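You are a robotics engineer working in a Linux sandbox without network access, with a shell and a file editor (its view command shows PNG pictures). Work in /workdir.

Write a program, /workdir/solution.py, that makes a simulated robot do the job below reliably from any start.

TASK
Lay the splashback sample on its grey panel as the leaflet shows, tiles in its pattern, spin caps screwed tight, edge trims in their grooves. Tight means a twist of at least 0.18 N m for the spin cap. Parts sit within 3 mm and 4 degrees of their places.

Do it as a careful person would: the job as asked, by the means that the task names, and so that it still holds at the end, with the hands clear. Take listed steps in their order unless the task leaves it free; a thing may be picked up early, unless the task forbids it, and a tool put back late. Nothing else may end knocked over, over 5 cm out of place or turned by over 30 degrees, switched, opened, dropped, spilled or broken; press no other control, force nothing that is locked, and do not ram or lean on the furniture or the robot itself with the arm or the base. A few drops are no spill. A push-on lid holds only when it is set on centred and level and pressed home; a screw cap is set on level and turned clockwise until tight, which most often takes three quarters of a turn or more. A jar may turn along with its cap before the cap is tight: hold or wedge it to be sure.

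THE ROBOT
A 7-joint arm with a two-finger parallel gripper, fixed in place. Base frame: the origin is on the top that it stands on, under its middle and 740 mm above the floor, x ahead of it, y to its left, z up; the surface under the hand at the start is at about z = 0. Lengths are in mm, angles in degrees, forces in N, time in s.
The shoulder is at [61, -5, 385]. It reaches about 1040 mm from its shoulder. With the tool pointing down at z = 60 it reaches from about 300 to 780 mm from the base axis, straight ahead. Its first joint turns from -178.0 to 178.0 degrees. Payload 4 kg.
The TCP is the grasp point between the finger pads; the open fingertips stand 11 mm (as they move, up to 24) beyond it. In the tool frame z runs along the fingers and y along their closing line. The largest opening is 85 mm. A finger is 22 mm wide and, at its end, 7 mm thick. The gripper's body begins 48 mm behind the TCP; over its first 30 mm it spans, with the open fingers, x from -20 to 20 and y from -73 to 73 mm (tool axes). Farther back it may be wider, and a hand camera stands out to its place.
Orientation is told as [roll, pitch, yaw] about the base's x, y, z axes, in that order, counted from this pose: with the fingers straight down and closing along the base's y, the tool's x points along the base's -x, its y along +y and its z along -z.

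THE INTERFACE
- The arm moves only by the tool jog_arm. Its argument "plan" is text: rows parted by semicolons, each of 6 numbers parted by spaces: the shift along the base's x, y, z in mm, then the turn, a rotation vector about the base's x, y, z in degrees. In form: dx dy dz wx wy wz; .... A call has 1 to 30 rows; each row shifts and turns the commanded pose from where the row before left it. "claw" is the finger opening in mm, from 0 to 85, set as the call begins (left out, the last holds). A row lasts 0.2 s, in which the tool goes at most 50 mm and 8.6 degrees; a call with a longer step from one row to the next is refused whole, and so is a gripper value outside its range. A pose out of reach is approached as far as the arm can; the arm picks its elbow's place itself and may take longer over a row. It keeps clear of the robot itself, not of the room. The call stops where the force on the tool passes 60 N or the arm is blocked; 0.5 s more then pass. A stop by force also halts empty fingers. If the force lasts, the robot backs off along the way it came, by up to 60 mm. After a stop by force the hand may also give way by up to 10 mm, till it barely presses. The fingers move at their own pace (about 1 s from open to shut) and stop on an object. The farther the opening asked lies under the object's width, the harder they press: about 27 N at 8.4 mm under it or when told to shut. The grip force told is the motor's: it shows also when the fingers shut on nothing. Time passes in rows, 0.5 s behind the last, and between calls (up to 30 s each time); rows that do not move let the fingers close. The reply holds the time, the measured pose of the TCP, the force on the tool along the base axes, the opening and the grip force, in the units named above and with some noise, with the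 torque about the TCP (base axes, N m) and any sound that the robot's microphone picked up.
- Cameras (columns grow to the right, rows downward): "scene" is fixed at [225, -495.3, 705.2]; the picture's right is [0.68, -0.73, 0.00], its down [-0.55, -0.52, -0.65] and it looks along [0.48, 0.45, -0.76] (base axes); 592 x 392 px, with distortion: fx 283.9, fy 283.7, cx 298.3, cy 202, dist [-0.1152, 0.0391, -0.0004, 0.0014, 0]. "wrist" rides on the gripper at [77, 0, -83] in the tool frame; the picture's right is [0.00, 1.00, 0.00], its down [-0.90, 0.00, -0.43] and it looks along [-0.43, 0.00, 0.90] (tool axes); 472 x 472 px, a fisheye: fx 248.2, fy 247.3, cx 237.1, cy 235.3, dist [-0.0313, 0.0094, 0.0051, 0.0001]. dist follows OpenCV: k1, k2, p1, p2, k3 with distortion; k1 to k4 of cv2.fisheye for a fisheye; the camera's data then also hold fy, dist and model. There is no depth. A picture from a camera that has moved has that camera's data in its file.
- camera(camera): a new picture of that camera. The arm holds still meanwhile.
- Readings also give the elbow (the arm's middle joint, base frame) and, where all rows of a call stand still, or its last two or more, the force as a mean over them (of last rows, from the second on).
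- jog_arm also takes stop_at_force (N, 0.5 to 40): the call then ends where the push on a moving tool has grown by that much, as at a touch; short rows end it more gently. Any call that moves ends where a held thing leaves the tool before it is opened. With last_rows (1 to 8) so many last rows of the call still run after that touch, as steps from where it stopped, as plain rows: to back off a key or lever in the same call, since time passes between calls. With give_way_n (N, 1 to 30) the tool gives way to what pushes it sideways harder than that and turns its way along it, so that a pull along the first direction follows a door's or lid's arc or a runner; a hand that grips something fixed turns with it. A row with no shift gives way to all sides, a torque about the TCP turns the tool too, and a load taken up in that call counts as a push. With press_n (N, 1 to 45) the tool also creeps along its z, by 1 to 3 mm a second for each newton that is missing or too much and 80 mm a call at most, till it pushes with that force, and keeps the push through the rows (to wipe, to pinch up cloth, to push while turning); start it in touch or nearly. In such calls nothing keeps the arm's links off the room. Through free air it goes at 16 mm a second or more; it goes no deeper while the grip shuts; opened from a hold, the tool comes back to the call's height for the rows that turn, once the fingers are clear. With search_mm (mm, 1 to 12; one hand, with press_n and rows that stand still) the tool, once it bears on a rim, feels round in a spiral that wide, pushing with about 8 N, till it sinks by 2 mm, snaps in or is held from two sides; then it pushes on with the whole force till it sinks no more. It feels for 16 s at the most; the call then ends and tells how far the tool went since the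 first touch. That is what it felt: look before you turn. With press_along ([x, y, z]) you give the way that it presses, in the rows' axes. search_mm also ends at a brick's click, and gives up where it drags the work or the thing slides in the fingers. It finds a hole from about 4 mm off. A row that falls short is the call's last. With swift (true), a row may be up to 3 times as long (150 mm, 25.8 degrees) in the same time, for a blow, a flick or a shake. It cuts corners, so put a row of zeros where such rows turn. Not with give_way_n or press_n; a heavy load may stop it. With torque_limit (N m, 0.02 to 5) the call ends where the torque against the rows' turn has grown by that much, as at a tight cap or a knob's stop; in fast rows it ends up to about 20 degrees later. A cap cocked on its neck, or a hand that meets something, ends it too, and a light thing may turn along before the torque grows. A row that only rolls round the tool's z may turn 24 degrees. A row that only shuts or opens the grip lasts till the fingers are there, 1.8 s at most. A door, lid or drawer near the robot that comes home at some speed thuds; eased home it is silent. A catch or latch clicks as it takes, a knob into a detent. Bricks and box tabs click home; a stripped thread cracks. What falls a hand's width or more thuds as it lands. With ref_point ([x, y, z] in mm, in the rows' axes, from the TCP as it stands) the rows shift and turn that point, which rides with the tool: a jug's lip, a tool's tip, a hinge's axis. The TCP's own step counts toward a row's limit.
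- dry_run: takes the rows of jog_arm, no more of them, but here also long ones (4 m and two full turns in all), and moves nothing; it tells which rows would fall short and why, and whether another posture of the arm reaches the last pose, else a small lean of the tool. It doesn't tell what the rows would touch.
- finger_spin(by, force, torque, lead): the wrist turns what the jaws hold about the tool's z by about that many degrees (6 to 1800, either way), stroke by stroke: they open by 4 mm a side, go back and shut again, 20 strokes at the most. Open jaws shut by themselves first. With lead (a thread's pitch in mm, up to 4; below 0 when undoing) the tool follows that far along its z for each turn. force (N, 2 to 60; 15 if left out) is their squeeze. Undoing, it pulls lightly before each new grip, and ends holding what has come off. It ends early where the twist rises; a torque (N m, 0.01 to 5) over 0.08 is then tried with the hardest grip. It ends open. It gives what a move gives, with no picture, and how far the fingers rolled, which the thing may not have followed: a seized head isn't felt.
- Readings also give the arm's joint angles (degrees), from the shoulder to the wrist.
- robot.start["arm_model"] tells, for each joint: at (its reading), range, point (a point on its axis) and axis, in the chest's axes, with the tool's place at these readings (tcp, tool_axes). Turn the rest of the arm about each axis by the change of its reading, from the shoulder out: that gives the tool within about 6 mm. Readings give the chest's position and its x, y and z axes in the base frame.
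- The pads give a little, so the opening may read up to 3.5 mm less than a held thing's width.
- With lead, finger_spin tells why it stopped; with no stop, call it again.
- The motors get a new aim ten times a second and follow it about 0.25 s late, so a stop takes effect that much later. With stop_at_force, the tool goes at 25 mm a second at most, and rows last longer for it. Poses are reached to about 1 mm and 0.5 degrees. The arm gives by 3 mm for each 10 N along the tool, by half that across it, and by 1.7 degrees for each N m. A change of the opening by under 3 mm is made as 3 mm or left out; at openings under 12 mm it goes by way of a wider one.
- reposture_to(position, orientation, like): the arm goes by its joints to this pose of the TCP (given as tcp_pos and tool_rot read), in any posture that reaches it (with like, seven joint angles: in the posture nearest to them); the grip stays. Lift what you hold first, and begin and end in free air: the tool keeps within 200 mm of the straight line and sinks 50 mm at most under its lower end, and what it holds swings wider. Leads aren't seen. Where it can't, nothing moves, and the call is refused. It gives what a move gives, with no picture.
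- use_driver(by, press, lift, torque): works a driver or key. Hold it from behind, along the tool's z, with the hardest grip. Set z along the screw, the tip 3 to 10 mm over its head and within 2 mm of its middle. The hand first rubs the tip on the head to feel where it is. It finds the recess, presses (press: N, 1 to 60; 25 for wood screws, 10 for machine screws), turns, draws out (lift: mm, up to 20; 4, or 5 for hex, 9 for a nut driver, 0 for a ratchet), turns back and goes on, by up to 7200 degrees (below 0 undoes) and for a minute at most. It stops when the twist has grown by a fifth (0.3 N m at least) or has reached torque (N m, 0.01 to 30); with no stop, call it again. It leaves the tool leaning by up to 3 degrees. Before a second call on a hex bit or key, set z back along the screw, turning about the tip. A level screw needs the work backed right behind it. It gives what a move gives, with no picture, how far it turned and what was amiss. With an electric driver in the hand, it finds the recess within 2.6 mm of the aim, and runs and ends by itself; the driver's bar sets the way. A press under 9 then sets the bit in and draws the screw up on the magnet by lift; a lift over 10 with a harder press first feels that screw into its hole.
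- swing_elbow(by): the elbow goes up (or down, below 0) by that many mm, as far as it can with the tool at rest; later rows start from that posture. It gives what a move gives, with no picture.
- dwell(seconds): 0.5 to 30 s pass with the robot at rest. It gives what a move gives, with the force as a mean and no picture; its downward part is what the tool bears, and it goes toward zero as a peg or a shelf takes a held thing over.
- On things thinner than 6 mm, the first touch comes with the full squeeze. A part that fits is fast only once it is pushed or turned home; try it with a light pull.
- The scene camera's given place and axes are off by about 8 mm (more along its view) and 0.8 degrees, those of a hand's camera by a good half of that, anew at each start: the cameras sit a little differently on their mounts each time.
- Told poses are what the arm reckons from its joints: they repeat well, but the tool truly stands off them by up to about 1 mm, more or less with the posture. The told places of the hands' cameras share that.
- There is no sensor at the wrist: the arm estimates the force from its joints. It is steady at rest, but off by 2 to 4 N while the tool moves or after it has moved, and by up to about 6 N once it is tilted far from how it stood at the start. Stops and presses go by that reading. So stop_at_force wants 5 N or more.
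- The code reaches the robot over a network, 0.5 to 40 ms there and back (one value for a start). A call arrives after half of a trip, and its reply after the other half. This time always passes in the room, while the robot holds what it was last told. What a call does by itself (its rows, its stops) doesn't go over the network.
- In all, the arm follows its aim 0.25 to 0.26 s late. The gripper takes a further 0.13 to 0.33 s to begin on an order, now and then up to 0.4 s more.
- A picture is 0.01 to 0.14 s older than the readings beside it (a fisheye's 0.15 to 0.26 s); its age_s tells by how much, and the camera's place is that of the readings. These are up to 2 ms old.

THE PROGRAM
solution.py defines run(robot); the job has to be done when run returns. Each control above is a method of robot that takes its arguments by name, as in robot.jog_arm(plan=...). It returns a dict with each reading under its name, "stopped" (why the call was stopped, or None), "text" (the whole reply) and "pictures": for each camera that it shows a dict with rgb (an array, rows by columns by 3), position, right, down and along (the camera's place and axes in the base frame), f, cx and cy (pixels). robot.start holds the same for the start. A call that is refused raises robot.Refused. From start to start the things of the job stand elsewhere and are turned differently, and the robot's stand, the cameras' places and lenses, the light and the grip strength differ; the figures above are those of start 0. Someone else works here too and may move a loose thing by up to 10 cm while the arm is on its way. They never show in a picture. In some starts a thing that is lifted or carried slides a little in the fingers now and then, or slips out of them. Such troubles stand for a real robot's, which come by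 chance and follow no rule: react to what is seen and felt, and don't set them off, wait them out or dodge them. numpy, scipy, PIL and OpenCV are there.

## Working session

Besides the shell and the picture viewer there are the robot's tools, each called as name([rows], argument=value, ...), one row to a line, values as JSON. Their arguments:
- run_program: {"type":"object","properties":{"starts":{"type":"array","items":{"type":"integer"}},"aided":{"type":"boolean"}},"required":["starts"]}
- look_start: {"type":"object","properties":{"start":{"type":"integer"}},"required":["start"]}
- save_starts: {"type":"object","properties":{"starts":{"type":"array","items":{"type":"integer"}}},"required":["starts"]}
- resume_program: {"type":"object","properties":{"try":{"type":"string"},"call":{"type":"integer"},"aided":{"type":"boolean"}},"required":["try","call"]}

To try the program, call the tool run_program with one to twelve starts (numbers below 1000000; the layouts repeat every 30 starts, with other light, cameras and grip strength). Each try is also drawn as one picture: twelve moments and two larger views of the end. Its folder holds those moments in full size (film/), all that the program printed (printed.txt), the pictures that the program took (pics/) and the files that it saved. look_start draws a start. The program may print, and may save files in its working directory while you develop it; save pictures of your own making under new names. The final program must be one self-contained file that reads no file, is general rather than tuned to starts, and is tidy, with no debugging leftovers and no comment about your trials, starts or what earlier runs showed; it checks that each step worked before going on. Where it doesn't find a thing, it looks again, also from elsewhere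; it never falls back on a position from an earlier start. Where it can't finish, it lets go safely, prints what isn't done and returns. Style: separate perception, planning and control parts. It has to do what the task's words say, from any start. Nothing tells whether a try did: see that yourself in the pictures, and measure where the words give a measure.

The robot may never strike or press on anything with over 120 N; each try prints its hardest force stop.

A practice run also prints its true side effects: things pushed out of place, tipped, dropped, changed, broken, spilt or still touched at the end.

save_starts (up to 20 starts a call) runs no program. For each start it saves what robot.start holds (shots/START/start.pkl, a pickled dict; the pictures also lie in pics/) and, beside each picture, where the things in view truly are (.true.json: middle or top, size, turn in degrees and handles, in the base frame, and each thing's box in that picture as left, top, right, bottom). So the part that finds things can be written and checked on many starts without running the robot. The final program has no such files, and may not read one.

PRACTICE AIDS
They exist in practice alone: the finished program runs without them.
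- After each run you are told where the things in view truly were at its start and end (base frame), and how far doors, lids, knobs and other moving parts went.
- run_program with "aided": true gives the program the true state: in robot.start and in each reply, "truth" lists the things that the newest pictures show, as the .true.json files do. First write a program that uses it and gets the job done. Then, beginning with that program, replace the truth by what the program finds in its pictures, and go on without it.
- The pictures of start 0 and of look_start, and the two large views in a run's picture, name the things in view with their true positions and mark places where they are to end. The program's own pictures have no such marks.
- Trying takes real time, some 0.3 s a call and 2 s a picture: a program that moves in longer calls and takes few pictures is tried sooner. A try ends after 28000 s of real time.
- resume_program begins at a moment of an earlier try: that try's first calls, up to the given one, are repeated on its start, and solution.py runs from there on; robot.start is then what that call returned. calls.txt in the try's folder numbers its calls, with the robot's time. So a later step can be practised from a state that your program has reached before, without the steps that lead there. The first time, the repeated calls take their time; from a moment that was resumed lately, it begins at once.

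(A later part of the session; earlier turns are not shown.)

```bash
cd /workdir && cat src/f_room.py src/k_kin.py src/l_route.py
```

```text
KIT = {"blue": (TILE, "blue", 3), "green": (TILE, "green", 3), "cream": (TILE, "cream", 3), "cap": (CAP, "red", 4),
       "long trim": (LONG_TRIM, "grey", 1), "short trim": (SHORT_TRIM, "grey", 2), "post": (POST, "grey", 4)}
ROBOT_STAND = [Box.span((-100, 123), (-131, 220), (76, 103)), Box.span((-105, 105), (-105, 105), (0, 76)),
               Box.span((-90, -20), (137, 207), (0, 900)), Box.span((-85, 115), (-85, 85), (0, 330))]
LEAFLET_SHEET = Box.span((-218, 218), (0, 310), (-25, 1)).moved(SHEET)
FURNITURE = [LEAFLET_SHEET, Box.span((-218, 218), (60, 240), (0, 105)), Box.span((-260, 420), (215, 800), (0, 450))]
BEHIND_ROBOT = Box.span((-1500, 1500), (-1500, -680), (0, 1500))
BENCH = Box.span((-565, 620), (-600, 195), (-50, 80))      # these four in the leaflet's frame


class Part:
    """A part of the kit and where it is. `slot` is the place in the sample that it fills, if it does."""

    def __init__(self, kind, T, score):
        self.kind, self.T, self.score, self.slot = kind, T, score, None
        self.shape, self.paint, _ = KIT[kind]

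    @property
    def middle(self):
        return apply(self.T, self.shape.middle)

    def boxes(self):
        return [box.moved(self.T) for box in self.shape.boxes]


class Room:
    """What is known of the things around the robot."""

    def __init__(self):
        self.panel = self.leaflet = None
        self.trays, self.parts = [], []
        self.unexplored = 275.0         # below this height there may be things that are not known yet

    def move_panel(self, T):
        for part in self.parts:
            if part.slot:
                part.T = T @ inverse(self.panel) @ part.T
        self.panel = T

    def sample(self):
        """The shape of the panel with the tiles that are laid on it."""
        shape, placed = Shape("sample", PANEL.boxes), [part for part in self.parts if part.slot]
        shape.hiders = [box.moved(part.slot.local) for part in placed for box in part.shape.hiders or part.shape.boxes[:1]]
        shape.step, shape.edges, shape.rounded = 8.0, PANEL.edges, PANEL.rounded
        for x, y in (part.slot.local[:2, 3] for part in placed if part.shape is TILE):
            shape.rectangle((x - 49.7, x + 49.7), (y - 24.7, y + 24.7), TILE_HEIGHT)
        return shape

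    def furniture(self):
        return [] if self.leaflet is None else [box.moved(self.leaflet) for box in FURNITURE]

    def tall_things(self):
        return self.furniture() + [box for box in self.part_boxes() if box.high[2] > 120]

    def floors(self):
        things = self.trays + ([] if self.panel is None else [(PANEL, self.panel)])
        return [box.moved(T) for shape, T in things for box in shape.boxes]

    def part_boxes(self, but=None):
        """The boxes of all parts but one, or but those of a list."""
        return [box for part in self.parts if part not in (but if isinstance(but, list) else [but]) for box in part.boxes()]

    def loose(self, kind=None):
        return [part for part in self.parts if not part.slot and kind in (None, part.kind)]

    def heights(self, but):
        """A function that gives, for points, the height of the highest thing at that place."""
        image = np.zeros((1000, 1000), np.float32)
        for box in sorted(ROBOT_STAND + self.furniture() + self.floors() + self.part_boxes(but), key=lambda box: box.high[2]):
            cv2.fillConvexPoly(image, cv2.convexHull(np.round(box.corners()[:, :2] / 2 + 500).astype(np.int32)), float(box.high[2]))
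        return lambda points: sample(image, np.round(points[..., :2] / 2 + 500))

    def obstacles(self, but=None):
        unknown = [] if self.leaflet is None else [BEHIND_ROBOT.moved(self.leaflet)]
        if self.unexplored:
            unknown.append(Box.span((-2000, 2000), (-2000, 2000), (0, self.unexplored)))
        return ROBOT_STAND + self.furniture() + self.floors() + self.part_boxes(but) + unknown

    def levels(self, point, reach):
        """The heights of what a thing near the point may rest on."""
        tiles = [box for part in self.parts if part.shape is TILE and tilt_of(part.T) < 2 for box in part.boxes() if box.high[2] < point[2] + 2]
        boxes = [box for box in self.floors() + tiles if box.distance(np.r_[point[:2], box.T[2, 3]]) < reach]
        covered = any(box.grown((-reach, -reach, 1)).distance(np.r_[point[:2], box.high[2]]) < 0 for box in boxes)
        sunk = np.linalg.norm(np.array(POCKETS + SHORT_GROOVES + [LONG_GROOVE]) - apply(inverse(self.panel), point)[:2], axis=1).min() < 8
        return sorted({round(box.high[2]) for box in boxes} | (set() if covered else {0}) | ({PANEL_TOP - POCKET_DEPTH} if sunk else set()))

    def on_panel(self, part):
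        return np.all(np.abs(apply(inverse(self.panel) @ part.T, part.shape.points))[:, :2] < PANEL.boxes[0].half[:2], 1).any()

    def missing(self, kind):
        return KIT[kind][2] - sum(part.kind == kind for part in self.parts)

    def add(self, part, views):
        """Take in a part. If the kit is complete already, it must be a known one that has been moved here."""
        if self.missing(part.kind) <= 0:
            stale = [other for other in self.parts if other.kind == part.kind and not other.slot
                     and not any(self.in_sight(other, view) for view in views)]
            if part.score < 0.42 or not stale:
                return False
            self.parts.remove(min(stale, key=lambda other: np.linalg.norm(other.middle - part.middle)))
        self.parts.append(part)
        return True

    def in_sight(self, part, view):
        """Whether the picture shows most of the part, from near by and from above."""
        points, eye = part.shape.skin(part.T), view.pose[:3, 3]
        if part.shape.stands_tall(part.T):
            return np.mean(view.shows(apply(part.T, part.shape.points))) > 0.3 and np.linalg.norm(eye - part.middle) < 300
        hidden = np.any([box.hides(points, eye) for box in self.hiders(part.middle, part)], 0)
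        return np.mean(view.shows(points) & ~hidden) > 0.5 and unit(eye - part.middle)[2] > 0.5

    def hiders(self, point, but=None, reach=60):
        near = [box for box in self.part_boxes(but) if box.distance(point) < reach]
        return near + ROBOT_STAND[:1] + self.furniture()[:1]


def attitudes(shape, heading):
    """The ways in which a part may be turned: first the usual ones, then the rare ones."""
    def turned(headings, tips, rolls=(0,)):
        return [turn(Z, a) @ turn(X, b) @ turn(Z, c) for a in headings for b in tips for c in rolls]

    if shape is TILE:
        return turned(heading + np.arange(0, 180, 6), [0]), \
            turned(heading + np.arange(0, 180, 10), (-15, 15)) + turned(heading + np.arange(0, 180, 10), (-12, 12), [90])
    if shape is POST:
        return turned(range(0, 90, 10), [0]), \
            turned(range(0, 360, 12), (99, 85)) + turned(range(0, 360, 20), (25, 60), (0, 30, 60))
    if shape is CAP:
        return turned([0], [0]), turned(range(0, 180, 12), [90]) + turned(range(0, 360, 30), (25, 60))
    return turned(heading + np.arange(-3, 3.1, 1), (0, 90, -90)), turned(heading + np.arange(-6, 6.1, 1.5), (180, 45, -45, 135, -135))


def judge(kind, T, views, room, but=None, free=ANY_WAY, reaches=(5, 3, 2, 1.5)):
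    """Fit a part of that kind near the pose T; returns its pose and a score from its edges and its colour."""
    shape, paint, _ = KIT[kind]
    point = apply(T, shape.middle)
    T, score = fit(shape, T, views, free, reaches, hiders=room.hiders(point, but, 60 + np.ptp(shape.points[:, 0]) / 2))
    colour = np.mean(sorted(painted(shape, T, np.zeros((1, 3)), [view], paint)[0] for view in views)[-2:])
    sunk = -min(clearance(apply(T, shape.points), room.part_boxes(but)), 0)
    return T, score * np.clip(colour / 0.8, 0, 1) * np.clip(1.6 - sunk / 4, 0, 1)


def settle(kind, T, score, views, room, but=None):
    """A part that seems to lie flat on a known level is fitted again as doing so, which is more exact."""
    shape, axis = KIT[kind][0], np.argmax(np.abs(T[2, :3]))
    up, middle = T[:3, axis] * np.sign(T[2, axis]), apply(T, shape.middle)
    slope = np.degrees(np.arccos(min(up[2], 1)))
    if slope < (25 if "trim" in kind else 7):
        flat = [shape.resting(turn(unit(np.cross(up, Z)), slope) @ T[:3, :3], *middle[:2], level) for level in room.levels(middle, 12)]
        fits = [judge(kind, guess, views, room, but, SLIDING, (4, 2, 1.5)) for guess in flat if abs(apply(guess, shape.middle)[2] - middle[2]) < 7]
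        level, level_score = max(fits, key=lambda result: result[1], default=(T, 0))
        if level_score > (0.9 if shape is TILE else 0.8) * score:
            T, score = level, max(score, level_score)
    if shape is CAP and 10 < tilt_of(T) < 170:      # it has no front: its y is taken to be level
        side = unit(np.cross(Z, T[:3, 2]))
        T = pose(T[:3, 3], np.c_[np.cross(side, T[:3, 2]), side, T[:3, 2]])
    return T, score


def identify(kind, points, views, room):
    """The best pose of a part of that kind that makes a patch of colour, given as points, and its score."""
    shape, paint, _ = KIT[kind]
    middle, heading, (length, _) = main_axis(points)
    views, size = facing(views, middle, 3), np.ptp(shape.points[:, 0])
    along, across = (max(12, abs(size - length) / 2 + 8) if size > 50 else 12), (21 if shape is TILE else 12)
    levels = np.array(room.levels(middle, size / 2 + 8), float)
    shifts = lattice(np.arange(-along, along + 1, 3), np.arange(-across, across + 1, 3 if shape is TILE else 2), levels) @ turn(Z, heading).T
    best = (None, 0.0)
    for turns in attitudes(shape, heading):
        if views and best[1] < 0.5:
            guesses = search(shape, [shape.resting(R, *middle[:2], 0) for R in turns], shifts, views[:2], 5, paint)
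            best = max([best] + [judge(kind, T, views, room) for T in guesses], key=lambda result: result[1])
    return settle(kind, *best, views, room) if best[1] else best


def patches(view, paint, room):
    """The patches of a paint that lie on the bench, each as points on the table's plane."""
    mask = view.paints[paint]
    if paint == "grey":
        outline = view.project(PANEL.boxes[0].moved(room.panel).grown(2).outline(10))
        on_panel = cv2.fillConvexPoly(np.zeros(mask.shape, np.uint8), cv2.convexHull(np.round(outline).astype(np.int32)), 1)
        green = view.rgb[..., 1].astype(np.uint8)
        mask = mask * ((on_panel == 0) | (green > 1.13 * cv2.medianBlur(green, 61)))
    eye, found = view.pose[:3, 3], []
    for pixels in blobs(cv2.morphologyEx(mask, cv2.MORPH_OPEN, np.ones((4, 4), np.uint8)), 40):
        points = view.ground(pixels[::len(pixels) // 400 + 1], 0.0)
        hidden = np.any([box.grown(4).hides(points, eye) for box in ROBOT_STAND + room.furniture()], 0)
        keep = ~hidden & (BENCH.moved(room.leaflet).distance(points) < 0) & (unit(eye - points)[:, 2] > 0.55)
        if keep.mean() > 0.3:
            cut = sample(cv2.erode(view.clear, np.ones((7, 7)), borderValue=0), pixels).min() < 1 or not keep.all()
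            found.append((cut, np.linalg.norm(points.mean(0) - eye), points[keep], len(pixels) / len(points), eye))
    return found


def discover(views, room):
    """Add to the room those parts in the pictures that are not known yet."""
    for paint in ("blue", "green", "red", "cream", "grey"):
        kinds = [kind for kind in KIT if KIT[kind][1] == paint]
        failed = []
        for *_, points, pixels_each, eye in sorted((p for view in views for p in patches(view, paint, room)), key=lambda p: p[:2]):
            while True:
                near = [box.grown(4) for box in room.part_boxes() if box.distance(points).min() < 70]
                points = points[~np.any([box.hides(points, eye) for box in near] + [np.zeros(len(points))], 0)]
                area = len(points) * pixels_each * (np.linalg.norm(points.mean(0) - eye) / 248) ** 2 if len(points) > 8 else 0
                if area < (1200 if KIT[kinds[0]][0] is TILE else 220):
                    break
                floor = room.levels(points.mean(0), 1)[-1]
                raised = eye + (points - eye) * (1 - (floor + 16) / eye[2])
                middle, _, (length, _) = main_axis(raised)
                if sum(np.linalg.norm(middle - other) < 15 for other in failed) > 1:
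                    break
                fits = [(kind, *identify(kind, raised, views, room)) for kind in kinds
                        if paint != "grey" or (length > 70) != (kind == "post") or 55 < length < 110]
                kind, T, score = max(fits, key=lambda result: result[2], default=(None, None, 0))
                if score < SURE or not room.add(Part(kind, T, score), views):
                    failed.append(middle)
                    break


def track(part, views, room):
    """Bring a part's pose up to date; returns False if the pictures show that it is no longer there."""
    seen = [view for view in facing(views, part.middle, 4) if room.in_sight(part, view)][:3]
    if not seen:
        return True
    if part.shape.stands_tall(part.T):
        T, score = fit(part.shape, part.T, seen, SLIDING, stiffness=np.array([0.3, 0.3, 3]))
        part.T = T if score >= SURE and apart(T, part.T)[0] < 4 else part.T
        return score >= 0.5 * SURE
    T, score = settle(part.kind, *judge(part.kind, part.T, seen, room, part), seen, room, part)
    if score >= SURE and (len(seen) > 1 or score > 1.5 * fit(part.shape, part.T, seen, SLIDING, (1.5,), 50)[1]):
        part.T, part.score = T, score
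        return True
    colour = max(painted(part.shape, part.T, np.zeros((1, 3)), [view], part.paint)[0] for view in seen)
    return fit(part.shape, part.T, seen, SLIDING, (2, 1.5))[1] >= 0.8 * SURE or (colour > 0.8 and part.paint != "grey")


def review(views, room):
    """Bring the loose parts up to date with new pictures: forget those that are gone, add those that have come."""
    for part in room.loose():
        if not track(part, views, room):
            room.parts.remove(part)
    discover(views, room)


def track_panel(views, room, hiders=()):
    """The panel's pose as the pictures show it close to where it was, and the score."""
    hiders = list(hiders) + [box for part in room.loose() if room.on_panel(part) for box in part.boxes()]
    rough, score = fit(room.sample(), room.panel, views, SLIDING, (6, 3, 2), hiders=hiders)
    placed = [box.moved(rough @ inverse(room.panel)) for part in room.parts if part.slot for box in part.boxes()]
    return fit(PANEL, rough, views, RISING, (2, 1.5), np.array([0.5, 0.5, 3, 2]), hiders + placed)[0], score


def refind_panel(views, room):
    """The panel's pose if it may have been moved by up to a hand's width, and the score."""
    shape, poses = room.sample(), [room.panel @ flat_pose(0, 0, 0, yaw) for yaw in np.arange(-36, 37, 1.5)]
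    guesses = search(shape, poses, lattice(range(-120, 121, 4), range(-120, 121, 4), [0]), views, 4, points=100)
    return best_fit(shape, [room.panel] + guesses, views, free=SLIDING)


def in_hand(part, grasp, view):
    """The grasp as the picture shows it, and its score. Between the pads a part can only slide and swivel."""
    axes, believed = np.kron(np.eye(2), view.tool[:3, :3].T), view.tool @ inverse(grasp)
    kept = fit(part.shape, believed, [view], axes, (3, 2, 1.5), np.array([1.5, 3, 5, 8, 4, 6]))
    pads = view.tool @ pose(Z * 15)
    poses = [pads @ pose(R=turn(Y, a)) @ inverse(pads) @ believed for a in range(-42, 43, 3)]
    shifts = lattice(np.arange(-14, 15, 2), [0], np.arange(-4, 15, 2)) @ axes[:3, :3]
    guesses = [believed] + search(part.shape, poses, shifts, [view], 3, part.paint)
    slid = best_fit(part.shape, guesses, [view], free=axes, stiffness=np.array([0.05, 2, 0.05, 5, 0.1, 5]))
    T, score = slid if slid[1] > 1.15 * kept[1] + 0.03 else kept
    return inverse(T) @ view.tool, score

class Kinematics:
    """Joint angles for tool poses, one answer for each place of the elbow and flip of the wrist."""
    SWIVELS = np.array([0, 15, -15, 30, -30, 45, -45, 60, -60, 75, -75], float)
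    MAST = np.array([-55.0, 172.0])        # the upright pole on the robot's own foot plate

    def __init__(self, start):
        model, chest = start["arm_model"], np.array(start["chest position"])
        self.axes, self.points = unit(model["axis"]), np.array(model["point"]) + chest
        self.at, self.limits = np.array(model["at"]), np.array(model["range"])
        self.tool = pose(np.array(model["tcp"]) + chest, np.array(model["tool_axes"]).T)
        tool, joints = self.forward(np.zeros((1, 7)))
        self.shoulder = np.r_[joints[0, 0, :2], joints[0, 1, 2]]
        self.upper, self.fore, self.hand = np.diff(np.r_[joints[0, [1, 3, 5], 2], tool[0, 2, 3]])

    def forward(self, q):
        """Tool poses and a point on each joint for the rows of joint angles q."""
        R, p, joints = np.tile(np.eye(3), (len(q), 1, 1)), np.zeros((len(q), 3)), []
        for axis, point, change in zip(self.axes, self.points, (q - self.at).T):
            joints.append(R @ point + p)
            R = R @ Rotation.from_rotvec(np.outer(change, axis), degrees=True).as_matrix()
            p = joints[-1] - R @ point
        T = np.tile(np.eye(4), (len(q), 1, 1))
        T[:, :3, :3], T[:, :3, 3] = R @ self.tool[:3, :3], R @ self.tool[:3, 3] + p
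        return T, np.stack(joints, 1)

    def links(self, q):
        """Points along the middle of the arm, from above the shoulder to the flange."""
        joints = self.forward(q)[1][:, [1, 3, 5, 6]]
        share = np.array([0.25, 0.5, 0.75, 1])[:, None]
        return (joints[:, :-1, None] * (1 - share) + joints[:, 1:, None] * share).reshape(len(q), -1, 3)[:, 1:]

    def _solve(self, wrist, R, swivel, flip):
        reach = np.linalg.norm(wrist - self.shoulder, axis=1)
        line = unit(wrist - self.shoulder)
        side = unit(np.cross(Z, line))
        rise = np.arccos(np.clip((self.upper ** 2 + reach ** 2 - self.fore ** 2) / (2 * self.upper * reach), -1, 1))
        out = np.cos(swivel)[:, None] * np.cross(line, side) + np.sin(swivel)[:, None] * side
        upper = np.cos(rise)[:, None] * line + np.sin(rise)[:, None] * out
        fore = unit(line * reach[:, None] - upper * self.upper)
        ahead = np.where(np.sum(upper[:, :2] * line[:, :2], 1) < 0, -1, 1)
        q1, q2 = np.arctan2(ahead * upper[:, 1], ahead * upper[:, 0]), ahead * np.arccos(upper[:, 2])
        arm = Rotation.from_euler("ZY", np.c_[q1, q2])
        local = arm.inv().apply(fore)
        q3, q4 = np.arctan2(local[:, 1], local[:, 0]), np.arccos(np.clip(local[:, 2], -1, 1))
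        W = (arm * Rotation.from_euler("ZY", np.c_[q3, q4])).inv().as_matrix() @ R @ turn(Z, 180)
        q5, q6 = np.arctan2(flip * W[:, 1, 2], flip * W[:, 0, 2]), flip * np.arccos(np.clip(W[:, 2, 2], -1, 1))
        q7 = np.arctan2(flip * W[:, 2, 1], -flip * W[:, 2, 0])
        return np.degrees(np.c_[q1, q2, -q3, q4, -q5, q6, -q7])

    def postures(self, tools):
        """Joint angles (poses, choices, 7) and the strain of each, which is infinite where out of reach."""
        tools, choices = np.reshape(tools, (-1, 4, 4)), 2 * len(self.SWIVELS)
        T = np.repeat(tools, choices, 0)
        swivel = np.tile(np.radians(self.SWIVELS), 2 * len(tools))
        flip = np.tile(np.repeat([1, -1], len(self.SWIVELS)), len(tools))
        wrist = T[:, :3, 3] - self.hand * T[:, :3, 2]
        q = self._solve(wrist, T[:, :3, :3], swivel, flip)
        q = self._solve(2 * wrist - self.forward(q)[1][:, 5], T[:, :3, :3], swivel, flip)
        room = np.minimum(q - self.limits[:, 0], self.limits[:, 1] - q)
        strain = np.sum(np.clip(1 - room / [30, 20, 30, 6, 35, 20, 35], 0, None) ** 2, 1) * 4
        wrist_freedom = np.hypot(np.sin(np.radians(q[:, 5])), 0.4 * np.cos(np.radians(q[:, 4])))
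        strain += 8 * np.clip(1 - wrist_freedom / 0.45, 0, None) ** 2 + 2 * np.clip(1 - np.abs(q[:, 1]) / 15, 0, None)
        strain += 1.3 * np.abs(swivel) + 0.5 * (flip < 0) + np.clip(1 - q[:, 3] / 25, 0, None) * 3
        strain[np.any(room < [5, 5, 5, 1, 8, 4, 8], 1) | (q[:, 3] < 10)] = np.inf
        mast = np.linalg.norm(self.links(q)[..., :2] - self.MAST, axis=2).min(1)
        strain += np.where(mast < 110, np.inf, 2 * np.clip((170 - mast) / 60, 0, None) ** 2)
        return q.reshape(-1, choices, 7), strain.reshape(-1, choices)



@functools.lru_cache(None)
def hand_points(gap, step):
    boxes = hand_boxes(gap)
    return np.concatenate([box.surface(step if box.high[2] > -15 else 2.5 * step) for box in boxes])


ARM_RADIUS = 65.0
JOINT_COST = np.array([1, 1, 1.5, 1, 1.5, 1.5, 0.7]) / 200


class Router:
    """Finds postures for tool poses, and ways between them that keep clear of the room."""

    def __init__(self, kinematics, room):
        self.kinematics, self.room = kinematics, room

    def options(self, tools, near):
        """For each tool pose its cheapest posture, coming from the joint angles `near`, and the cost."""
        q, strain = self.kinematics.postures(tools)
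        cost = strain + np.abs(q - near) @ JOINT_COST
        pick = np.arange(len(q)), cost.argmin(1)
        return q[pick], cost[pick]

    def leg_clearance(self, a, b, body):
        """The clearance of the arm, and of the points `body` on its tool, at steps from joint angles a to b."""
        q = np.linspace(a, b, int(np.abs(b - a).max() / 3) + 2)
        tools, links = self.kinematics.forward(q)[0], self.kinematics.links(q)
        obstacles, furniture = self.room.obstacles(), self.room.tall_things()
        return np.array([min(clearance(apply(tool, body), obstacles), clearance(link, furniture, 100) - ARM_RADIUS)
                         for tool, link in zip(tools, links)])

    def _clear(self, way, body):
        first, last = (self.leg_clearance(q, q, body)[0] for q in (way[0], way[-1]))
        gaps = np.concatenate([self.leg_clearance(a, b, body) for a, b in zip(way, way[1:])])
        steps = np.arange(len(gaps))
        return np.all(gaps >= np.minimum(22, np.minimum(first - 2 + 2 * steps, last - 2 + 2 * steps[::-1])))

    def _ways(self, a, b):
        yield [a, b]
        tools = self.kinematics.forward(np.array([a, b, (a + b) / 2]))[0]
        for height in (110, 160, 230, 320, 400):
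            raised = [shifted(T, Z * max(0, height - T[2, 3])) for T in tools]
            raised[2] = pointing_down(raised[2][:3, 3], yaw_of(raised[2]) + 180)
            inner = shifted(raised[2], unit(raised[2][:3, 3] * (1, 1, 0)) * (400 - np.hypot(*raised[2][:2, 3])))
            stops = []
            for T, old, near in zip(raised + [inner], list(tools) + [None], (a, b, (a + b) / 2, (a + b) / 2)):
                q, cost = (near[None], [0]) if old is not None and np.allclose(T, old) else self.options(T, near)
                stops.append([q[0]] if np.isfinite(cost[0]) else [])
            for middle in ([], stops[2], stops[3]):
                yield [a] + stops[0] + middle + stops[1] + [b]

    def route(self, a, b, body):
        """Postures that lead from a to b in short legs, or None."""
        for way in self._ways(a, b):
            if self._clear(way, body):
                legs = [(p, q) for p, q in zip(way, way[1:]) if np.abs(q - p).max() > 0.01]
                return [stop for p, q in legs for stop in np.linspace(p, q, int(np.abs(q - p)[:6].max() / 70) + 2)[1:]]
        return None

    def viewpoints(self, point, height, near, body, yaws=None):
        """Postures that put the camera about `height` over the point, with the tool near one of the yaws; the best first."""
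        outward = unit((point - self.kinematics.shoulder) * (1, 1, 0))
        tools, penalty = [], []
        for turned, rise, out, lean in itertools.product(range(-150, 181, 30), (0, 50, 110), (0, 70, -70, 150), (0, 20)):
            yaw = turned + (yaws[0] if yaws else 0)
            R = turn(np.cross(Z, outward), lean) @ turn(Z, yaw) @ TOOL_DOWN
            tools.append(pose(point + Z * (height + rise) + outward * out - R @ CAMERA, R))
            off = min(abs((yaw - wanted + 180) % 360 - 180) for wanted in yaws or [yaw])
            penalty.append(rise / 35 + abs(out) / 50 + lean / 12 + off / 25)
        q, cost = self.options(np.array(tools), near)
        cost += penalty
        return (q[k] for k in np.argsort(cost) if np.isfinite(cost[k]) and self.leg_clearance(q[k], q[k], body)[0] >= 22)
```

```bash
cd /workdir && cat src/m_grasp.py src/n_plan.py src/x_exp.py; cat tr.sh mk.sh e5.py mkr.py
```

```text
Grasp = collections.namedtuple("Grasp", "H width cost exact")       # H is the tool's pose in the part's frame
Stop = collections.namedtuple("Stop", "tool way posture opening")   # `way` leads from the tool's pose to that of the posture
Transfer = collections.namedtuple("Transfer", "part grasp pick place goal target cost")
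SLIGHT, STEEP = (0, -10, 10, -20, 20, -32, 32), (-44, 44, -52, 52, -60, 60)


def grasp_family(frames, width, spots, leans, exact=False):
    """Grasps that close along y of a frame and come from its z side, leaning about the closing line.

    A spot is (shift along x, depth of the pads' lowest corner under the frame, cost). Only the
    exact grasps serve to fit a part into the sample; the others serve to turn it over.
    """
    for F, flip, lean, (shift, depth, cost) in itertools.product(frames, (0, 180), leans, spots):
        R = turn(Z, flip) @ turn(Y, lean) @ TOOL_DOWN
        reach = (depth - 11 * abs(R[2, 0])) / -R[2, 2]
        yield Grasp(F @ pose(X * shift + R[:, 2] * (reach - fingertip(width)), R), width, cost + abs(shift) / 20, exact)


def blindness(shape, H):
    """A cost for holding a part so that the camera sees it at a grazing angle, or sees neither of its ends."""
    eye, axis = apply(H, CAMERA), H[:3, :3] @ CAMERA_AXIS
    elevation = np.degrees(np.arcsin(unit(eye - shape.middle)[2]))
    end = np.array([np.sign(H[0, 0]) * shape.points[:, 0].max(), 0, shape.points[:, 2].max()])
    return max(0, 45 - elevation) / 8 + 2.0 * (unit(end - eye) @ axis < np.cos(np.radians(49)))


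@functools.lru_cache(None)
def grasps_of(shape):
    on_side, over = pose(R=turn(Y, 90)), pose(R=turn(X, 180))
    if shape is POST:
        straight, diagonal = ([flat_pose(0, 0, 31, yaw + a) for a in (0, 90)] for yaw in (0, 45))
        lying = [flat_pose(0, 0, 27, yaw) @ on_side for yaw in range(0, 360, 90)]
        families = [grasp_family(diagonal, 12.5, [(0, 12, 0)], SLIGHT + (-45, 45), True),
                    grasp_family(straight, 14, [(0, 12, 0.8)], SLIGHT + (-45, 45), True),
                    grasp_family(lying, 14, [(0, 7, 0), (-4, 5.5, 1), (4, 7, 1)], STEEP + (-32, 32))]
    elif shape is CAP:
        standing = [flat_pose(0, 0, 15, yaw) for yaw in range(0, 180, 15)]
        around = [pose(shape.middle, turn(Z, yaw) @ turn(Y, a)) for yaw in range(0, 180, 30) for a in range(0, 360, 15) if yaw == 0 or a % 90 == 45]
        families = [grasp_family(standing, 27.3, [(0, 8, 0), (0, 4, 0.5)], SLIGHT, True),
                    grasp_family(around, 27.3, [(0, 4, 0), (0, 1, 1)], [0])]
    elif shape is TILE:
        spots = [(shift, depth, cost) for shift in (0, -14, 14, -28, 28) for depth, cost in ((7.5, 0), (5.5, 0.3))]
        families = [grasp_family([pose(Z * TILE_HEIGHT)], 50, spots, SLIGHT, True),
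                    grasp_family([pose(Z * TILE_HEIGHT), over], 50, [(shift, 8, 0.5) for shift in (0, -20, 20, -36, 36)], STEEP + (-32, 32))]
    else:
        shifts = (0, -15, 15, -30, 30, -45, 45)
        sides = [pose((0, 0, TRIM_HEIGHT / 2), turn(X, a)) for a in (90, -90)]
        families = [grasp_family([pose(Z * TRIM_HEIGHT)], 12, [(shift, 8, 0) for shift in shifts], SLIGHT, True),
                    grasp_family([pose(Z * TRIM_HEIGHT), pose(Z * TONGUE) @ over], 12, [(shift, 13, 0.5) for shift in shifts], (-20, 20, -32, 32, -44, 44)),
                    grasp_family(sides, TRIM_HEIGHT, [(shift, 4.5, 0) for shift in shifts], (-20, 20, -32, 32, -44, 44))]
    grasps = []
    for grasp in itertools.chain(*families):
        points = apply(inverse(grasp.H), shape.points)
        if all(box.distance(points).min() > 5 for box in hand_boxes(grasp.width)[-5:]):
            grasps.append(grasp._replace(cost=grasp.cost + grasp.exact * blindness(shape, grasp.H)))
    return grasps


def lookalikes(shape, T):
    """The poses in which a part looks just as it does at T."""
    step = 90 if shape is POST else 15 if shape is CAP else 180
    return [T @ flat_pose(0, 0, 0, yaw) for yaw in range(0, 360, step)]


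def lean_of(tools):
    return np.degrees(np.arccos(np.clip(-tools[..., 2, 2], -1, 1)))


class Goal:
    """Where a part may be set down: poses with their costs, and the height from which it comes down.

    The fingertips stay above `floor`, so the part may have to be let go a little above its target.
    A goal with no slot is just a place to put the part down, to be taken again with another grasp.
    """

    def __init__(self, targets, rise, floor=0.0, slot=None):
        self.targets, self.costs = np.reshape([T for T, _ in targets], (-1, 4, 4)), np.array([cost for _, cost in targets])
        self.rise, self.floor, self.slot = rise, floor, slot

    def tools(self, targets, grasp):
        tools = targets @ grasp.H
        tips = Box.CORNERS * (11, grasp.width / 2 + 7.3, 0) + Z * fingertip(grasp.width)
        tools[..., 2, 3] = np.maximum(tools[..., 2, 3], self.floor - np.min(tools[..., 2, :3] @ tips.T, -1))
        return tools


class Slot:
    """A place in the sample, for a part of some kind; `local` is its pose on the panel.

    `entry` is the height above it at which the part first meets the sample. `cell` is a tile's column and row.
    """

    def __init__(self, name, kind, local, entry, cell=(0, 0)):
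        self.name, self.kind, self.local, self.entry, self.cell = name, kind, local, entry, cell
        self.shape = KIT[kind][0]
        # A trim hides its groove, so it is sighted from beside it. A cap is in when it rests on its thread.
        self.aside = pose(unit(local[:3, 3] * (1, 1, 0)).round() * 14 * ("trim" in kind))
        self.slack = 22.0 if kind == "cap" else 2.7
        self.tries = [(0, 0, 0), (0, 0, 0.3), (0, 0, -0.3), (0, 0, 0)] if "trim" in kind else \
            [(0.3 * cell[0], 0.3 * cell[1], 0)] + [(x, y, 0) for x, y in ((0, 0), (0.8, 0), (-0.8, 0), (0, 0.8), (0, -0.8))]

    def goal(self, panel):
        """Where the arm cannot stand upright, a near tile is let go with its outer edge raised."""
        hinge, row = pose(Y * 25), self.cell[1]
        targets = [(T, tip / 3) for tip in ((0, 4, 8, 12, 16) if row < 0 else (0,))
                   for T in lookalikes(self.shape, panel @ self.local @ hinge @ pose(R=turn(X, -tip)) @ inverse(hinge))]
        return Goal(targets, self.entry + 25, panel[2, 3] + TILE_HEIGHT + 0.5 if row else 0.0, self)

    def offset(self, T, panel):
        """How far a part at the pose T is off this place: shift and rotation vector in the place's axes."""
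        local = inverse(panel @ self.local) @ T
        return min((difference(np.eye(4), like) for like in lookalikes(self.shape, local)), key=lambda d: np.linalg.norm(d[3:]))

    def holds(self, T, panel, lenience=1.0):
        """Whether a part at the pose T sits well in this place."""
        d = self.offset(T, panel)
        return np.linalg.norm(d[:3]) < 2.6 * lenience and np.linalg.norm(d[3:5 if self.shape is CAP else 6]) < 3.5 * lenience

    def within_reach(self, T, panel):
        """Whether a part at the pose T gets into this place without being lifted: a cap by turning, a tile by pushing."""
        d = self.offset(T, panel)
        if self.shape is CAP:
            return np.hypot(*d[:2]) < 3.5 and d[2] < self.slack and np.hypot(*d[3:5]) < 12
        if self.shape is TILE:
            return np.hypot(*d[:2]) < 14 and abs(d[2]) < 1.5 and np.hypot(*d[3:5]) < 2 and abs(d[5]) < 12
        return self.holds(T, panel)


def slots_for(pattern):
    """All places, in the leaflet's order."""
    columns, rows = {0: "centre", -1: "left", 1: "right"}, {0: "middle", 1: "far", -1: "near"}
    corners = {f"{rows[np.sign(y)]} {columns[np.sign(x)]}": (x, y) for x, y in POCKETS}
    standing = POST_HEIGHT - POCKET_DEPTH
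    return [Slot(f"{name} post", "post", pose((*at, -POCKET_DEPTH)), POCKET_DEPTH) for name, at in corners.items()] \
        + [Slot(f"{rows[j]} {columns[i]} tile", pattern[i, j], pose((*PITCH * (i, j), 0)), standing, (i, j)) for j in rows for i in columns] \
        + [Slot(f"{name} cap", "cap", pose((*at, TILE_HEIGHT)), standing - TILE_HEIGHT) for name, at in corners.items()] \
        + [Slot("long trim", "long trim", pose((*LONG_GROOVE, -TONGUE)), TILE_HEIGHT)] \
        + [Slot(f"{columns[np.sign(x)]} trim", "short trim", flat_pose(x, y, -TONGUE, 90), TILE_HEIGHT) for x, y in SHORT_GROOVES]


PICK_RISE, EASY, REGRASP = 50.0, 9.0, 4.0       # the last two are costs: of a plain transfer, and of putting a part down on the way
ON_END = (turn(Y, 90), turn(Y, -90))


def resting_turn(T):
    """The turn nearest to that of T in which one of the part's axes is upright."""
    axis = np.argmax(np.abs(T[2, :3]))
    up = T[:3, axis] * np.sign(T[2, axis])
    return turn(unit(np.cross(up, Z)), np.degrees(np.arccos(min(up[2], 1)))) @ T[:3, :3]


class Planner:
    """Chooses how to take a part so that it can also be set down where it has to go."""

    def __init__(self, router):
        self.router, self.kinematics, self.room = router, router.kinematics, router.room

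    def plausible(self, tools):
        """A quick test of tool poses: the wrist is within reach and well above the table, and the jaws are not on edge."""
        wrist = tools[:, :3, 3] - self.kinematics.hand * tools[:, :3, 2]
        reach = np.linalg.norm(wrist - self.kinematics.shoulder, axis=1)
        return (wrist[:, 2] > 150) & (tools[:, 2, 2] < -0.1) & (np.abs(tools[:, 2, 1]) < 0.55) \
            & (reach > 225) & (reach < self.kinematics.upper + self.kinematics.fore)

    def reach(self, tools, ways, near):
        """For each tool pose the cost of getting there from the end of its way, and the posture at that end."""
        cost, postures, usable = np.full(len(tools), np.inf), np.zeros((len(tools), 7)), self.plausible(tools)
        if usable.any():
            ends = tools.copy()
            ends[:, :3, 3] += ways
            (low, low_strain), (high, high_strain) = (self.kinematics.postures(T[usable]) for T in (tools, ends))
            travel = np.abs(high - np.broadcast_to(near, postures.shape)[usable, None]) @ JOINT_COST
            total = np.maximum(low_strain, high_strain) + travel + (np.abs(high - low).max(2) / 25) ** 3
            pick = np.arange(len(total)), total.argmin(1)
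            links = self.kinematics.links(np.r_[low[pick], high[pick]])
            room = np.min([box.distance(links).min(1) for box in self.room.furniture()], 0).reshape(2, -1).min(0)
            cost[usable], postures[usable] = np.where(room > ARM_RADIUS + 20, total[pick], np.inf), high[pick]
        return cost, postures

    @staticmethod
    def ways(tools, rise, tall):
        """The hand comes down in the plane of its pads; to a part that stands on end it comes along its fingers."""
        ways = Z - tools[:, :3, 1] * tools[:, 2, 1, None]
        return np.where(np.reshape(tall, (-1, 1)), -tools[:, :3, 2] * 70, ways * rise / np.maximum(ways[:, 2:], 0.5))

    def stop(self, part, width, tool, way, posture, extras, least):
        """The stop with the widest opening, by one of the extras, that leaves the hand room, and its cost; None if there is no room."""
        obstacles = self.room.obstacles(part)
        for extra in extras:
            opening = min(85, round(width + extra))
            points = apply(tool, np.r_[hand_points(opening, 5.0), hand_points(round(width), 8.0)])
            tips = points[:, 2] < tool[2, 3] + 5
            room = min(clearance(points[tips] if tips.any() else points, obstacles, 5),
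                       *(clearance(points[~tips] + way * share, obstacles, 9) - 4 for share in (0, 0.5, 1)))
            if room >= least:
                return Stop(tool, way, posture, opening), (5 - room) / 5 + (extras[0] - extra) / 12
        return None, np.inf

    def picks(self, part, T, near, grasps=None):
        """The ways to take the part from the pose T, as (cost, grasp, stop)."""
        grasps = grasps or grasps_of(part.shape)
        tools = T @ np.array([grasp.H for grasp in grasps])
        ways = self.ways(tools, PICK_RISE, part.shape.stands_tall(T))
        costs, postures = self.reach(tools, ways, near)
        found = []
        for n in np.flatnonzero(np.isfinite(costs)):
            stop, tightness = self.stop(part, grasps[n].width, tools[n], ways[n], postures[n], (22, 12, 7), 1.0)
            found += [(costs[n] + lean_of(tools[n]) / 20 + tightness + grasps[n].cost, grasps[n], stop)] if stop else []
        return found

    def transfers(self, part, picks, goal, count=1):
        """The cheapest few transfers to different targets of the goal that begin with one of the picks."""
        picks = [pick for pick in picks if pick[1].exact or not goal.slot]
        if not picks or not len(goal.targets):
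            return []
        tools = np.concatenate([goal.tools(goal.targets, grasp) for _, grasp, _ in picks])
        which, where = np.divmod(np.arange(len(tools)), len(goal.targets))
        drop = tools[:, 2, 3] - np.concatenate([goal.targets @ grasp.H for _, grasp, _ in picks])[:, 2, 3]
        costs = np.array([cost for cost, _, _ in picks])[which] + goal.costs[where] + drop / 3 + lean_of(tools) / (10 if goal.slot else 20)
        likely = [n for n in np.argsort(costs + 1e3 * ~self.plausible(tools))[:1500]]
        tools, which, where = tools[likely], which[likely], where[likely]
        ways = self.ways(tools, goal.rise, np.array([part.shape.stands_tall(T) for T in goal.targets])[where])
        extra, postures = self.reach(tools, ways, np.array([stop.posture for _, _, stop in picks])[which])
        costs, best = costs[likely] + extra, {}
        for n in np.argsort(costs)[:min(200, np.isfinite(costs).sum())]:
            if sum(other.cost <= costs[n] for other in best.values()) >= count:
                break
            if where[n] not in best or costs[n] < best[where[n]].cost:
                _, grasp, pick = picks[which[n]]
                place, tightness = self.stop(part, grasp.width, tools[n], ways[n], postures[n], (10, 6) if goal.slot else (16, 8), 0.2)
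                if place and (where[n] not in best or costs[n] + tightness < best[where[n]].cost):
                    best[where[n]] = Transfer(part, grasp, pick, place, goal, goal.targets[where[n]], costs[n] + tightness)
        return sorted(best.values(), key=lambda transfer: transfer.cost)[:count]

    def parking(self, part, turns):
        """A goal of free level places at a handy distance, with the part turned in one of the given ways."""
        heights, shape, targets = self.room.heights(part), part.shape, []
        spots = apply(self.room.leaflet, lattice(range(-450, 451, 25), range(-375, -24, 25), [0]))
        handy, count = (570, 7) if shape.stands_tall(pose(R=turns[0])) else (480, 4)
        costs = np.abs(np.hypot(*spots[:, :2].T) - handy) / 80 + np.linalg.norm(spots - part.middle, axis=1) / 500
        for R, yaw in itertools.product(turns, range(0, 360, 30)):
            R = turn(Z, yaw + yaw_of(self.room.leaflet)) @ R
            bounds = Box(pose(R=R), np.ptp(shape.points, axis=0) / 2)
            chosen = []
            for margin in (40, 20):
                under = heights(spots[:, None] + bounds.grown(margin * (np.abs(R[2]) < 0.5)).surface(9.0))
                level = (np.ptp(under, axis=1) < 0.5) & (under[:, 0] <= TRAY_TOP)
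                for n in np.flatnonzero(level)[np.argsort(costs[level])]:
                    if len(chosen) < count and all(np.linalg.norm(spots[n] - spots[m]) > 70 for m in chosen):
                        chosen.append(n)
                        targets.append((shape.resting(R, *spots[n, :2], under[n, 0]), costs[n] + (40 - margin) / 20))
        return Goal(targets, PICK_RISE)

    def retaking(self, part, targets, near):
        """For each pose of a trim that stands on end, a rough cost of taking it by its middle for the groove."""
        holds = np.array([grasp.H for grasp in grasp_family([pose(Z * TRIM_HEIGHT)], 12, [(0, 8, 0)], (-20, 20))])
        tools = (targets[:, None] @ holds).reshape(-1, 4, 4)
        return self.reach(tools, self.ways(tools, 0, True), near)[0].reshape(-1, len(holds)).min(1, initial=50)

    def direct(self, part, T, goal, near):
        exact = [grasp for grasp in grasps_of(part.shape) if grasp.exact]
        return next(iter(self.transfers(part, self.picks(part, T, near, exact), goal)), None)

    def next_transfer(self, part, goal, near):
        """The transfer that brings the part to the goal or, if that is awkward, to where it can be taken better; None if there is none."""
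        best = self.direct(part, part.T, goal, near)
        if best and best.cost < EASY:
            return best
        picks, is_trim = self.picks(part, part.T, near), part.shape in (SHORT_TRIM, LONG_TRIM)
        for turns in ([np.eye(3)], ON_END) if is_trim else ([np.eye(3)],):
            places = self.parking(part, turns)
            if turns is ON_END:
                places.costs += self.retaking(part, places.targets, near)
            for step in self.transfers(part, picks, places, 6 if turns is ON_END else 2):
                then = self.direct(part, step.target, goal, step.place.posture)
                cost = REGRASP * (1 + is_trim) + 0.3 * step.cost + then.cost if then else np.inf
                if cost < (best.cost if best else np.inf):
                    best = step._replace(cost=cost)
        halfway = [ON_END] if part.T[2, 2] < -0.5 else []       # upside down: a quarter turn comes first
        for turns in halfway + [[resting_turn(part.T)]]:        # or it is just brought into the open
            best = best or next(iter(self.transfers(part, picks, self.parking(part, turns))), None)
        return best

    def choose(self, parts, goal, near):
        """The next transfer of the one of the parts that is the easiest to bring to the goal; None if there is none."""
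        direct = [plan for part in parts for plan in [self.direct(part, part.T, goal, near)] if plan]
        best = min(direct, key=lambda plan: plan.cost, default=None)
        plans = (self.next_transfer(part, goal, near) for part in ([best.part] if best else parts))
        return next(filter(None, plans), None)

    def strokes(self, cap, near):
        """How to turn a cap that will sit at the pose `cap`: the stop at which each stroke begins, and the stroke's angle."""
        options = list(itertools.product(grasp_family([pose(Z * CAP_HEIGHT)], 27.3, [(0, 13, 0)], (0, -8, 8, -16, 16, -24, 24, -32, 32, -40, 40)),
                                         range(0, 180, 15), (120, 90, 60)))
        tools = np.array([[cap @ flat_pose(0, 0, 0, yaw - sweep * share) @ grasp.H for share in (0, 0, 0.33, 0.67, 1)] for grasp, yaw, sweep in options])
        tools[:, 0, 2, 3] += PICK_RISE
        q, strain = (a.reshape(tools.shape[:2] + a.shape[1:]) for a in self.kinematics.postures(tools))
        jumps = np.abs(np.diff(q, axis=1)) / (25, 25, 25, 25, 35, 25, 65)
        total = strain.max(1) + np.sum(jumps.max(3) ** 3, 1) + np.abs(q[:, 0] - near) @ JOINT_COST
        costs = total.min(1) + lean_of(tools[:, 1]) / 5 + np.array([(120 - sweep) / 40 for _, _, sweep in options])
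        for n in np.argsort(costs)[:np.isfinite(costs).sum()]:
            posture, on_post = q[n, 0, total[n].argmin()], [part for part in self.room.parts if np.hypot(*(part.T - cap)[:2, 3]) < 6]
            stops = [self.stop(on_post, 27.3, tool, Z * PICK_RISE, posture, (10,), 2.0)[0] for tool in tools[n, 1:]]
            if all(stops):
                return stops[0], options[n][2]
        return None, 0

    def push(self, part, point, direction, run_up, near):
        """The stop from which the shut fingertips, moved by run_up along the level direction, just reach the point; None if there is none."""
        heading, options = np.degrees(np.arctan2(direction[1], direction[0])), []
        for yaw, ahead, aside in itertools.product((0, 90, 180, 270), (0, -15, -30, 15), (0, -15, 15, -30, 30, -45, 45)):
            R = turn(Z, heading) @ turn(Y, -ahead) @ turn(X, aside) @ turn(Z, yaw) @ TOOL_DOWN
            points = hand_points(0, 2.0) @ R.T
            points = points[points[:, 2] < points[:, 2].min() + TILE_HEIGHT - 2.5]
            front = points[points @ direction > np.max(points @ direction) - 0.3].mean(0)
            options.append(pose(point - direction * run_up - np.r_[front[:2], points[:, 2].min()], R))
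        tools = np.array(options)
        costs, postures = self.reach(tools, Z * PICK_RISE, near)
        costs += lean_of(tools) / 8
        for n in np.argsort(costs)[:np.isfinite(costs).sum()]:
            stop, _ = self.stop(None, 0, tools[n], Z * PICK_RISE, postures[n], (0,), 1.0)
            if stop and self.kinematics.postures(shifted(stop.tool, direction * run_up))[1].min() < np.inf:
                return stop
        return None

import re, pickle, time, traceback, base64, zlib
LOG=[]; TAG=['']; OUT=open('trace.txt','w'); NCALL=[0]
def trace(*a):
    print('#',*[('%.2f'%x if isinstance(x,(float,np.floating)) else x) for x in a],file=OUT,flush=True)
def look(self):
    self.command("dwell", seconds=0.5)
    o=self.robot.camera(camera="wrist"); NCALL[0]+=1
    LOG.append(dict(pic=o['pictures']['wrist'],state={k:v for k,v in self.state.items() if k not in('pictures','truth')},tag=TAG[0],truth=o.get('truth'),call=NCALL[0]))
    print('   pic',len(LOG)-1,file=OUT)
    return View(o["pictures"]["wrist"], self.tool, round(self.gap), self.optics)
Arm.look=look
_command=Arm.command
def command(self,name,**k):
    NCALL[0]+=1
    try: r=_command(self,name,**k)
    except self.robot.Refused as e:
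        print('   REFUSED',name,np.round(k.get('position',0)),np.round(k.get('like',0)),e,file=OUT); raise
    s=self.state; extra=[l for l in s['text'].split('\n') if l.split(':')[0].strip() not in ('t','tcp_pos','tool_rot','force','torque','finger_gap','grip_force','joint angles','elbow','chest position','chest axes','')]
    if name!='dwell' or 'heard' in s['text']: print('  ',NCALL[0],name[:4],s['t'],s['tcp_pos'],s['tool_rot'],'F',s['force'],'M',s['torque'][2],'g',s['finger_gap'],s['grip_force'],np.round(s['joint angles']).astype(int).tolist() if name[0]=='r' else '',{a:b for a,b in k.items() if a not in('plan','position','orientation','like')} or '',r or '',re.sub(r'joints allow.*?\]|mean force.*?\]|the commanded pose.*?got\.?','',' '.join(extra))[:420],file=OUT,flush=True)
    return r
Arm.command=command
np.set_printoptions(precision=2,suppress=True,linewidth=170)
def snap(job):
    r=job.room
    return dict(panel=r.panel,leaflet=r.leaflet,trays=[T for _,T in r.trays],parts=[(p.kind,p.T,p.score,p.slot and p.slot.name) for p in r.parts],mount=job.arm.optics.mount,grey=job.arm.optics.grey,kinds=[s.kind for s in job.slots],call=NCALL[0],aim=job.arm.aim)
PAT={(-1, -1): 'green', (-1, 0): 'cream', (-1, 1): 'blue', (0, -1): 'cream', (0, 0): 'blue', (0, 1): 'green', (1, -1): 'blue', (1, 0): 'green', (1, 1): 'cream'}
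def restore(job,S):
    r=job.room; r.panel,r.leaflet,r.unexplored=S['panel'],S['leaflet'],0.0; r.trays=list(zip((TILE_TRAY,PARTS_TRAY),S['trays'])); job.slots=slots_for(PAT)
    job.arm.optics.mount,job.arm.optics.grey=S['mount'],S['grey']; job.arm.aim=S['aim']; NCALL[0]=S['call']; r.parts=[]
    for k,T,sc,sl in S['parts']:
        p=Part(k,T,sc); p.slot=next((s for s in job.slots if s.name==sl),None); r.parts.append(p)
SNAPS={}
def dump(job):
    pickle.dump(dict(log=LOG,snaps=SNAPS,**snap(job)),open('log.pkl','wb'))

def true_near(p,name=""):
    name="tile" if name in COLOURS else name
    tr=LOG[-1].get('truth') or []
    c=[t for t in tr if name in t['name']]
    if not c: return None
    t=min(c,key=lambda t:np.linalg.norm(np.array(t['centre'])-p)); return 'T%s y%d t%d'%(t['centre'],t['yaw'],t['tilt']) if np.linalg.norm(np.array(t['centre'])-p)<60 else None
def resumed(robot,call=None):
    st=dict(robot.start); st.update(SNAP['start'])
    class P:
        start=st; Refused=robot.Refused
        def __getattr__(s,n): return getattr(robot,n)
    if 'tcp_pos' not in st: st.update({k:v for k,v in robot.dwell(seconds=0.5).items() if k!='pictures'})
    job=Job(P()); restore(job,SNAP)
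    if call: job.arm.aim=job.arm.tool; NCALL[0]=call
    return job
def mark(job,slot):
    name=slot.name if slot else 'end'; TAG[0]=name; SNAPS.setdefault(name,snap(job)); SNAPS[NCALL[0]]=snap(job); trace('=====',name,NCALL[0])
def main(robot,job=None):
    try:
        if job: job.assemble()
        else:
            job=Job(robot); TAG[0]='high'; job.find_work(); TAG[0]='cal'; job.calibrate(); TAG[0]='survey'; job.survey(); job.assemble()
        print('DONE')
    except Exception: traceback.print_exc(file=OUT); print(traceback.format_exc()[-200:])
    dump(job)
#!/bin/bash
# tr.sh run start : the trace without moves
grep -h "^#\|REFUSED\|Error" /workdir/runs/$1_start$2/trace.txt | grep -v "${3:-^# sight\|^# panel\|^# truth}" | cut -c3-${4:-170}
#!/bin/bash
cd /workdir; cat src/[a-w]_*.py src/x_exp.py $1 > solution.py; python3 -c "import ast;ast.parse(open('solution.py').read())"
def run(robot): main(robot)
# mkr.py run start snapname expfile : builds solution.py with an embedded snapshot
import sys,pickle,base64,zlib,glob,subprocess
run,s,name,exp=sys.argv[1:5]
R=pickle.load(open(f'/workdir/runs/{run}_start{s}/log.pkl','rb')); S=R['snaps'][name] if name!='end' else {k:v for k,v in R.items() if k not in('log','snaps')}
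st=pickle.load(open(f'/workdir/shots/{int(s)%30}/start.pkl','rb'))
S['start']=R.get('start') or {k:st[k] for k in('arm_model','chest position')}
print('call',S['call'])
open('/workdir/_r.py','w').write('SNAP=pickle.loads(zlib.decompress(base64.b64decode(%r)))\n'%base64.b64encode(zlib.compress(pickle.dumps(S)))+open(exp).read())
subprocess.run(['/workdir/mk.sh','_r.py'])
```

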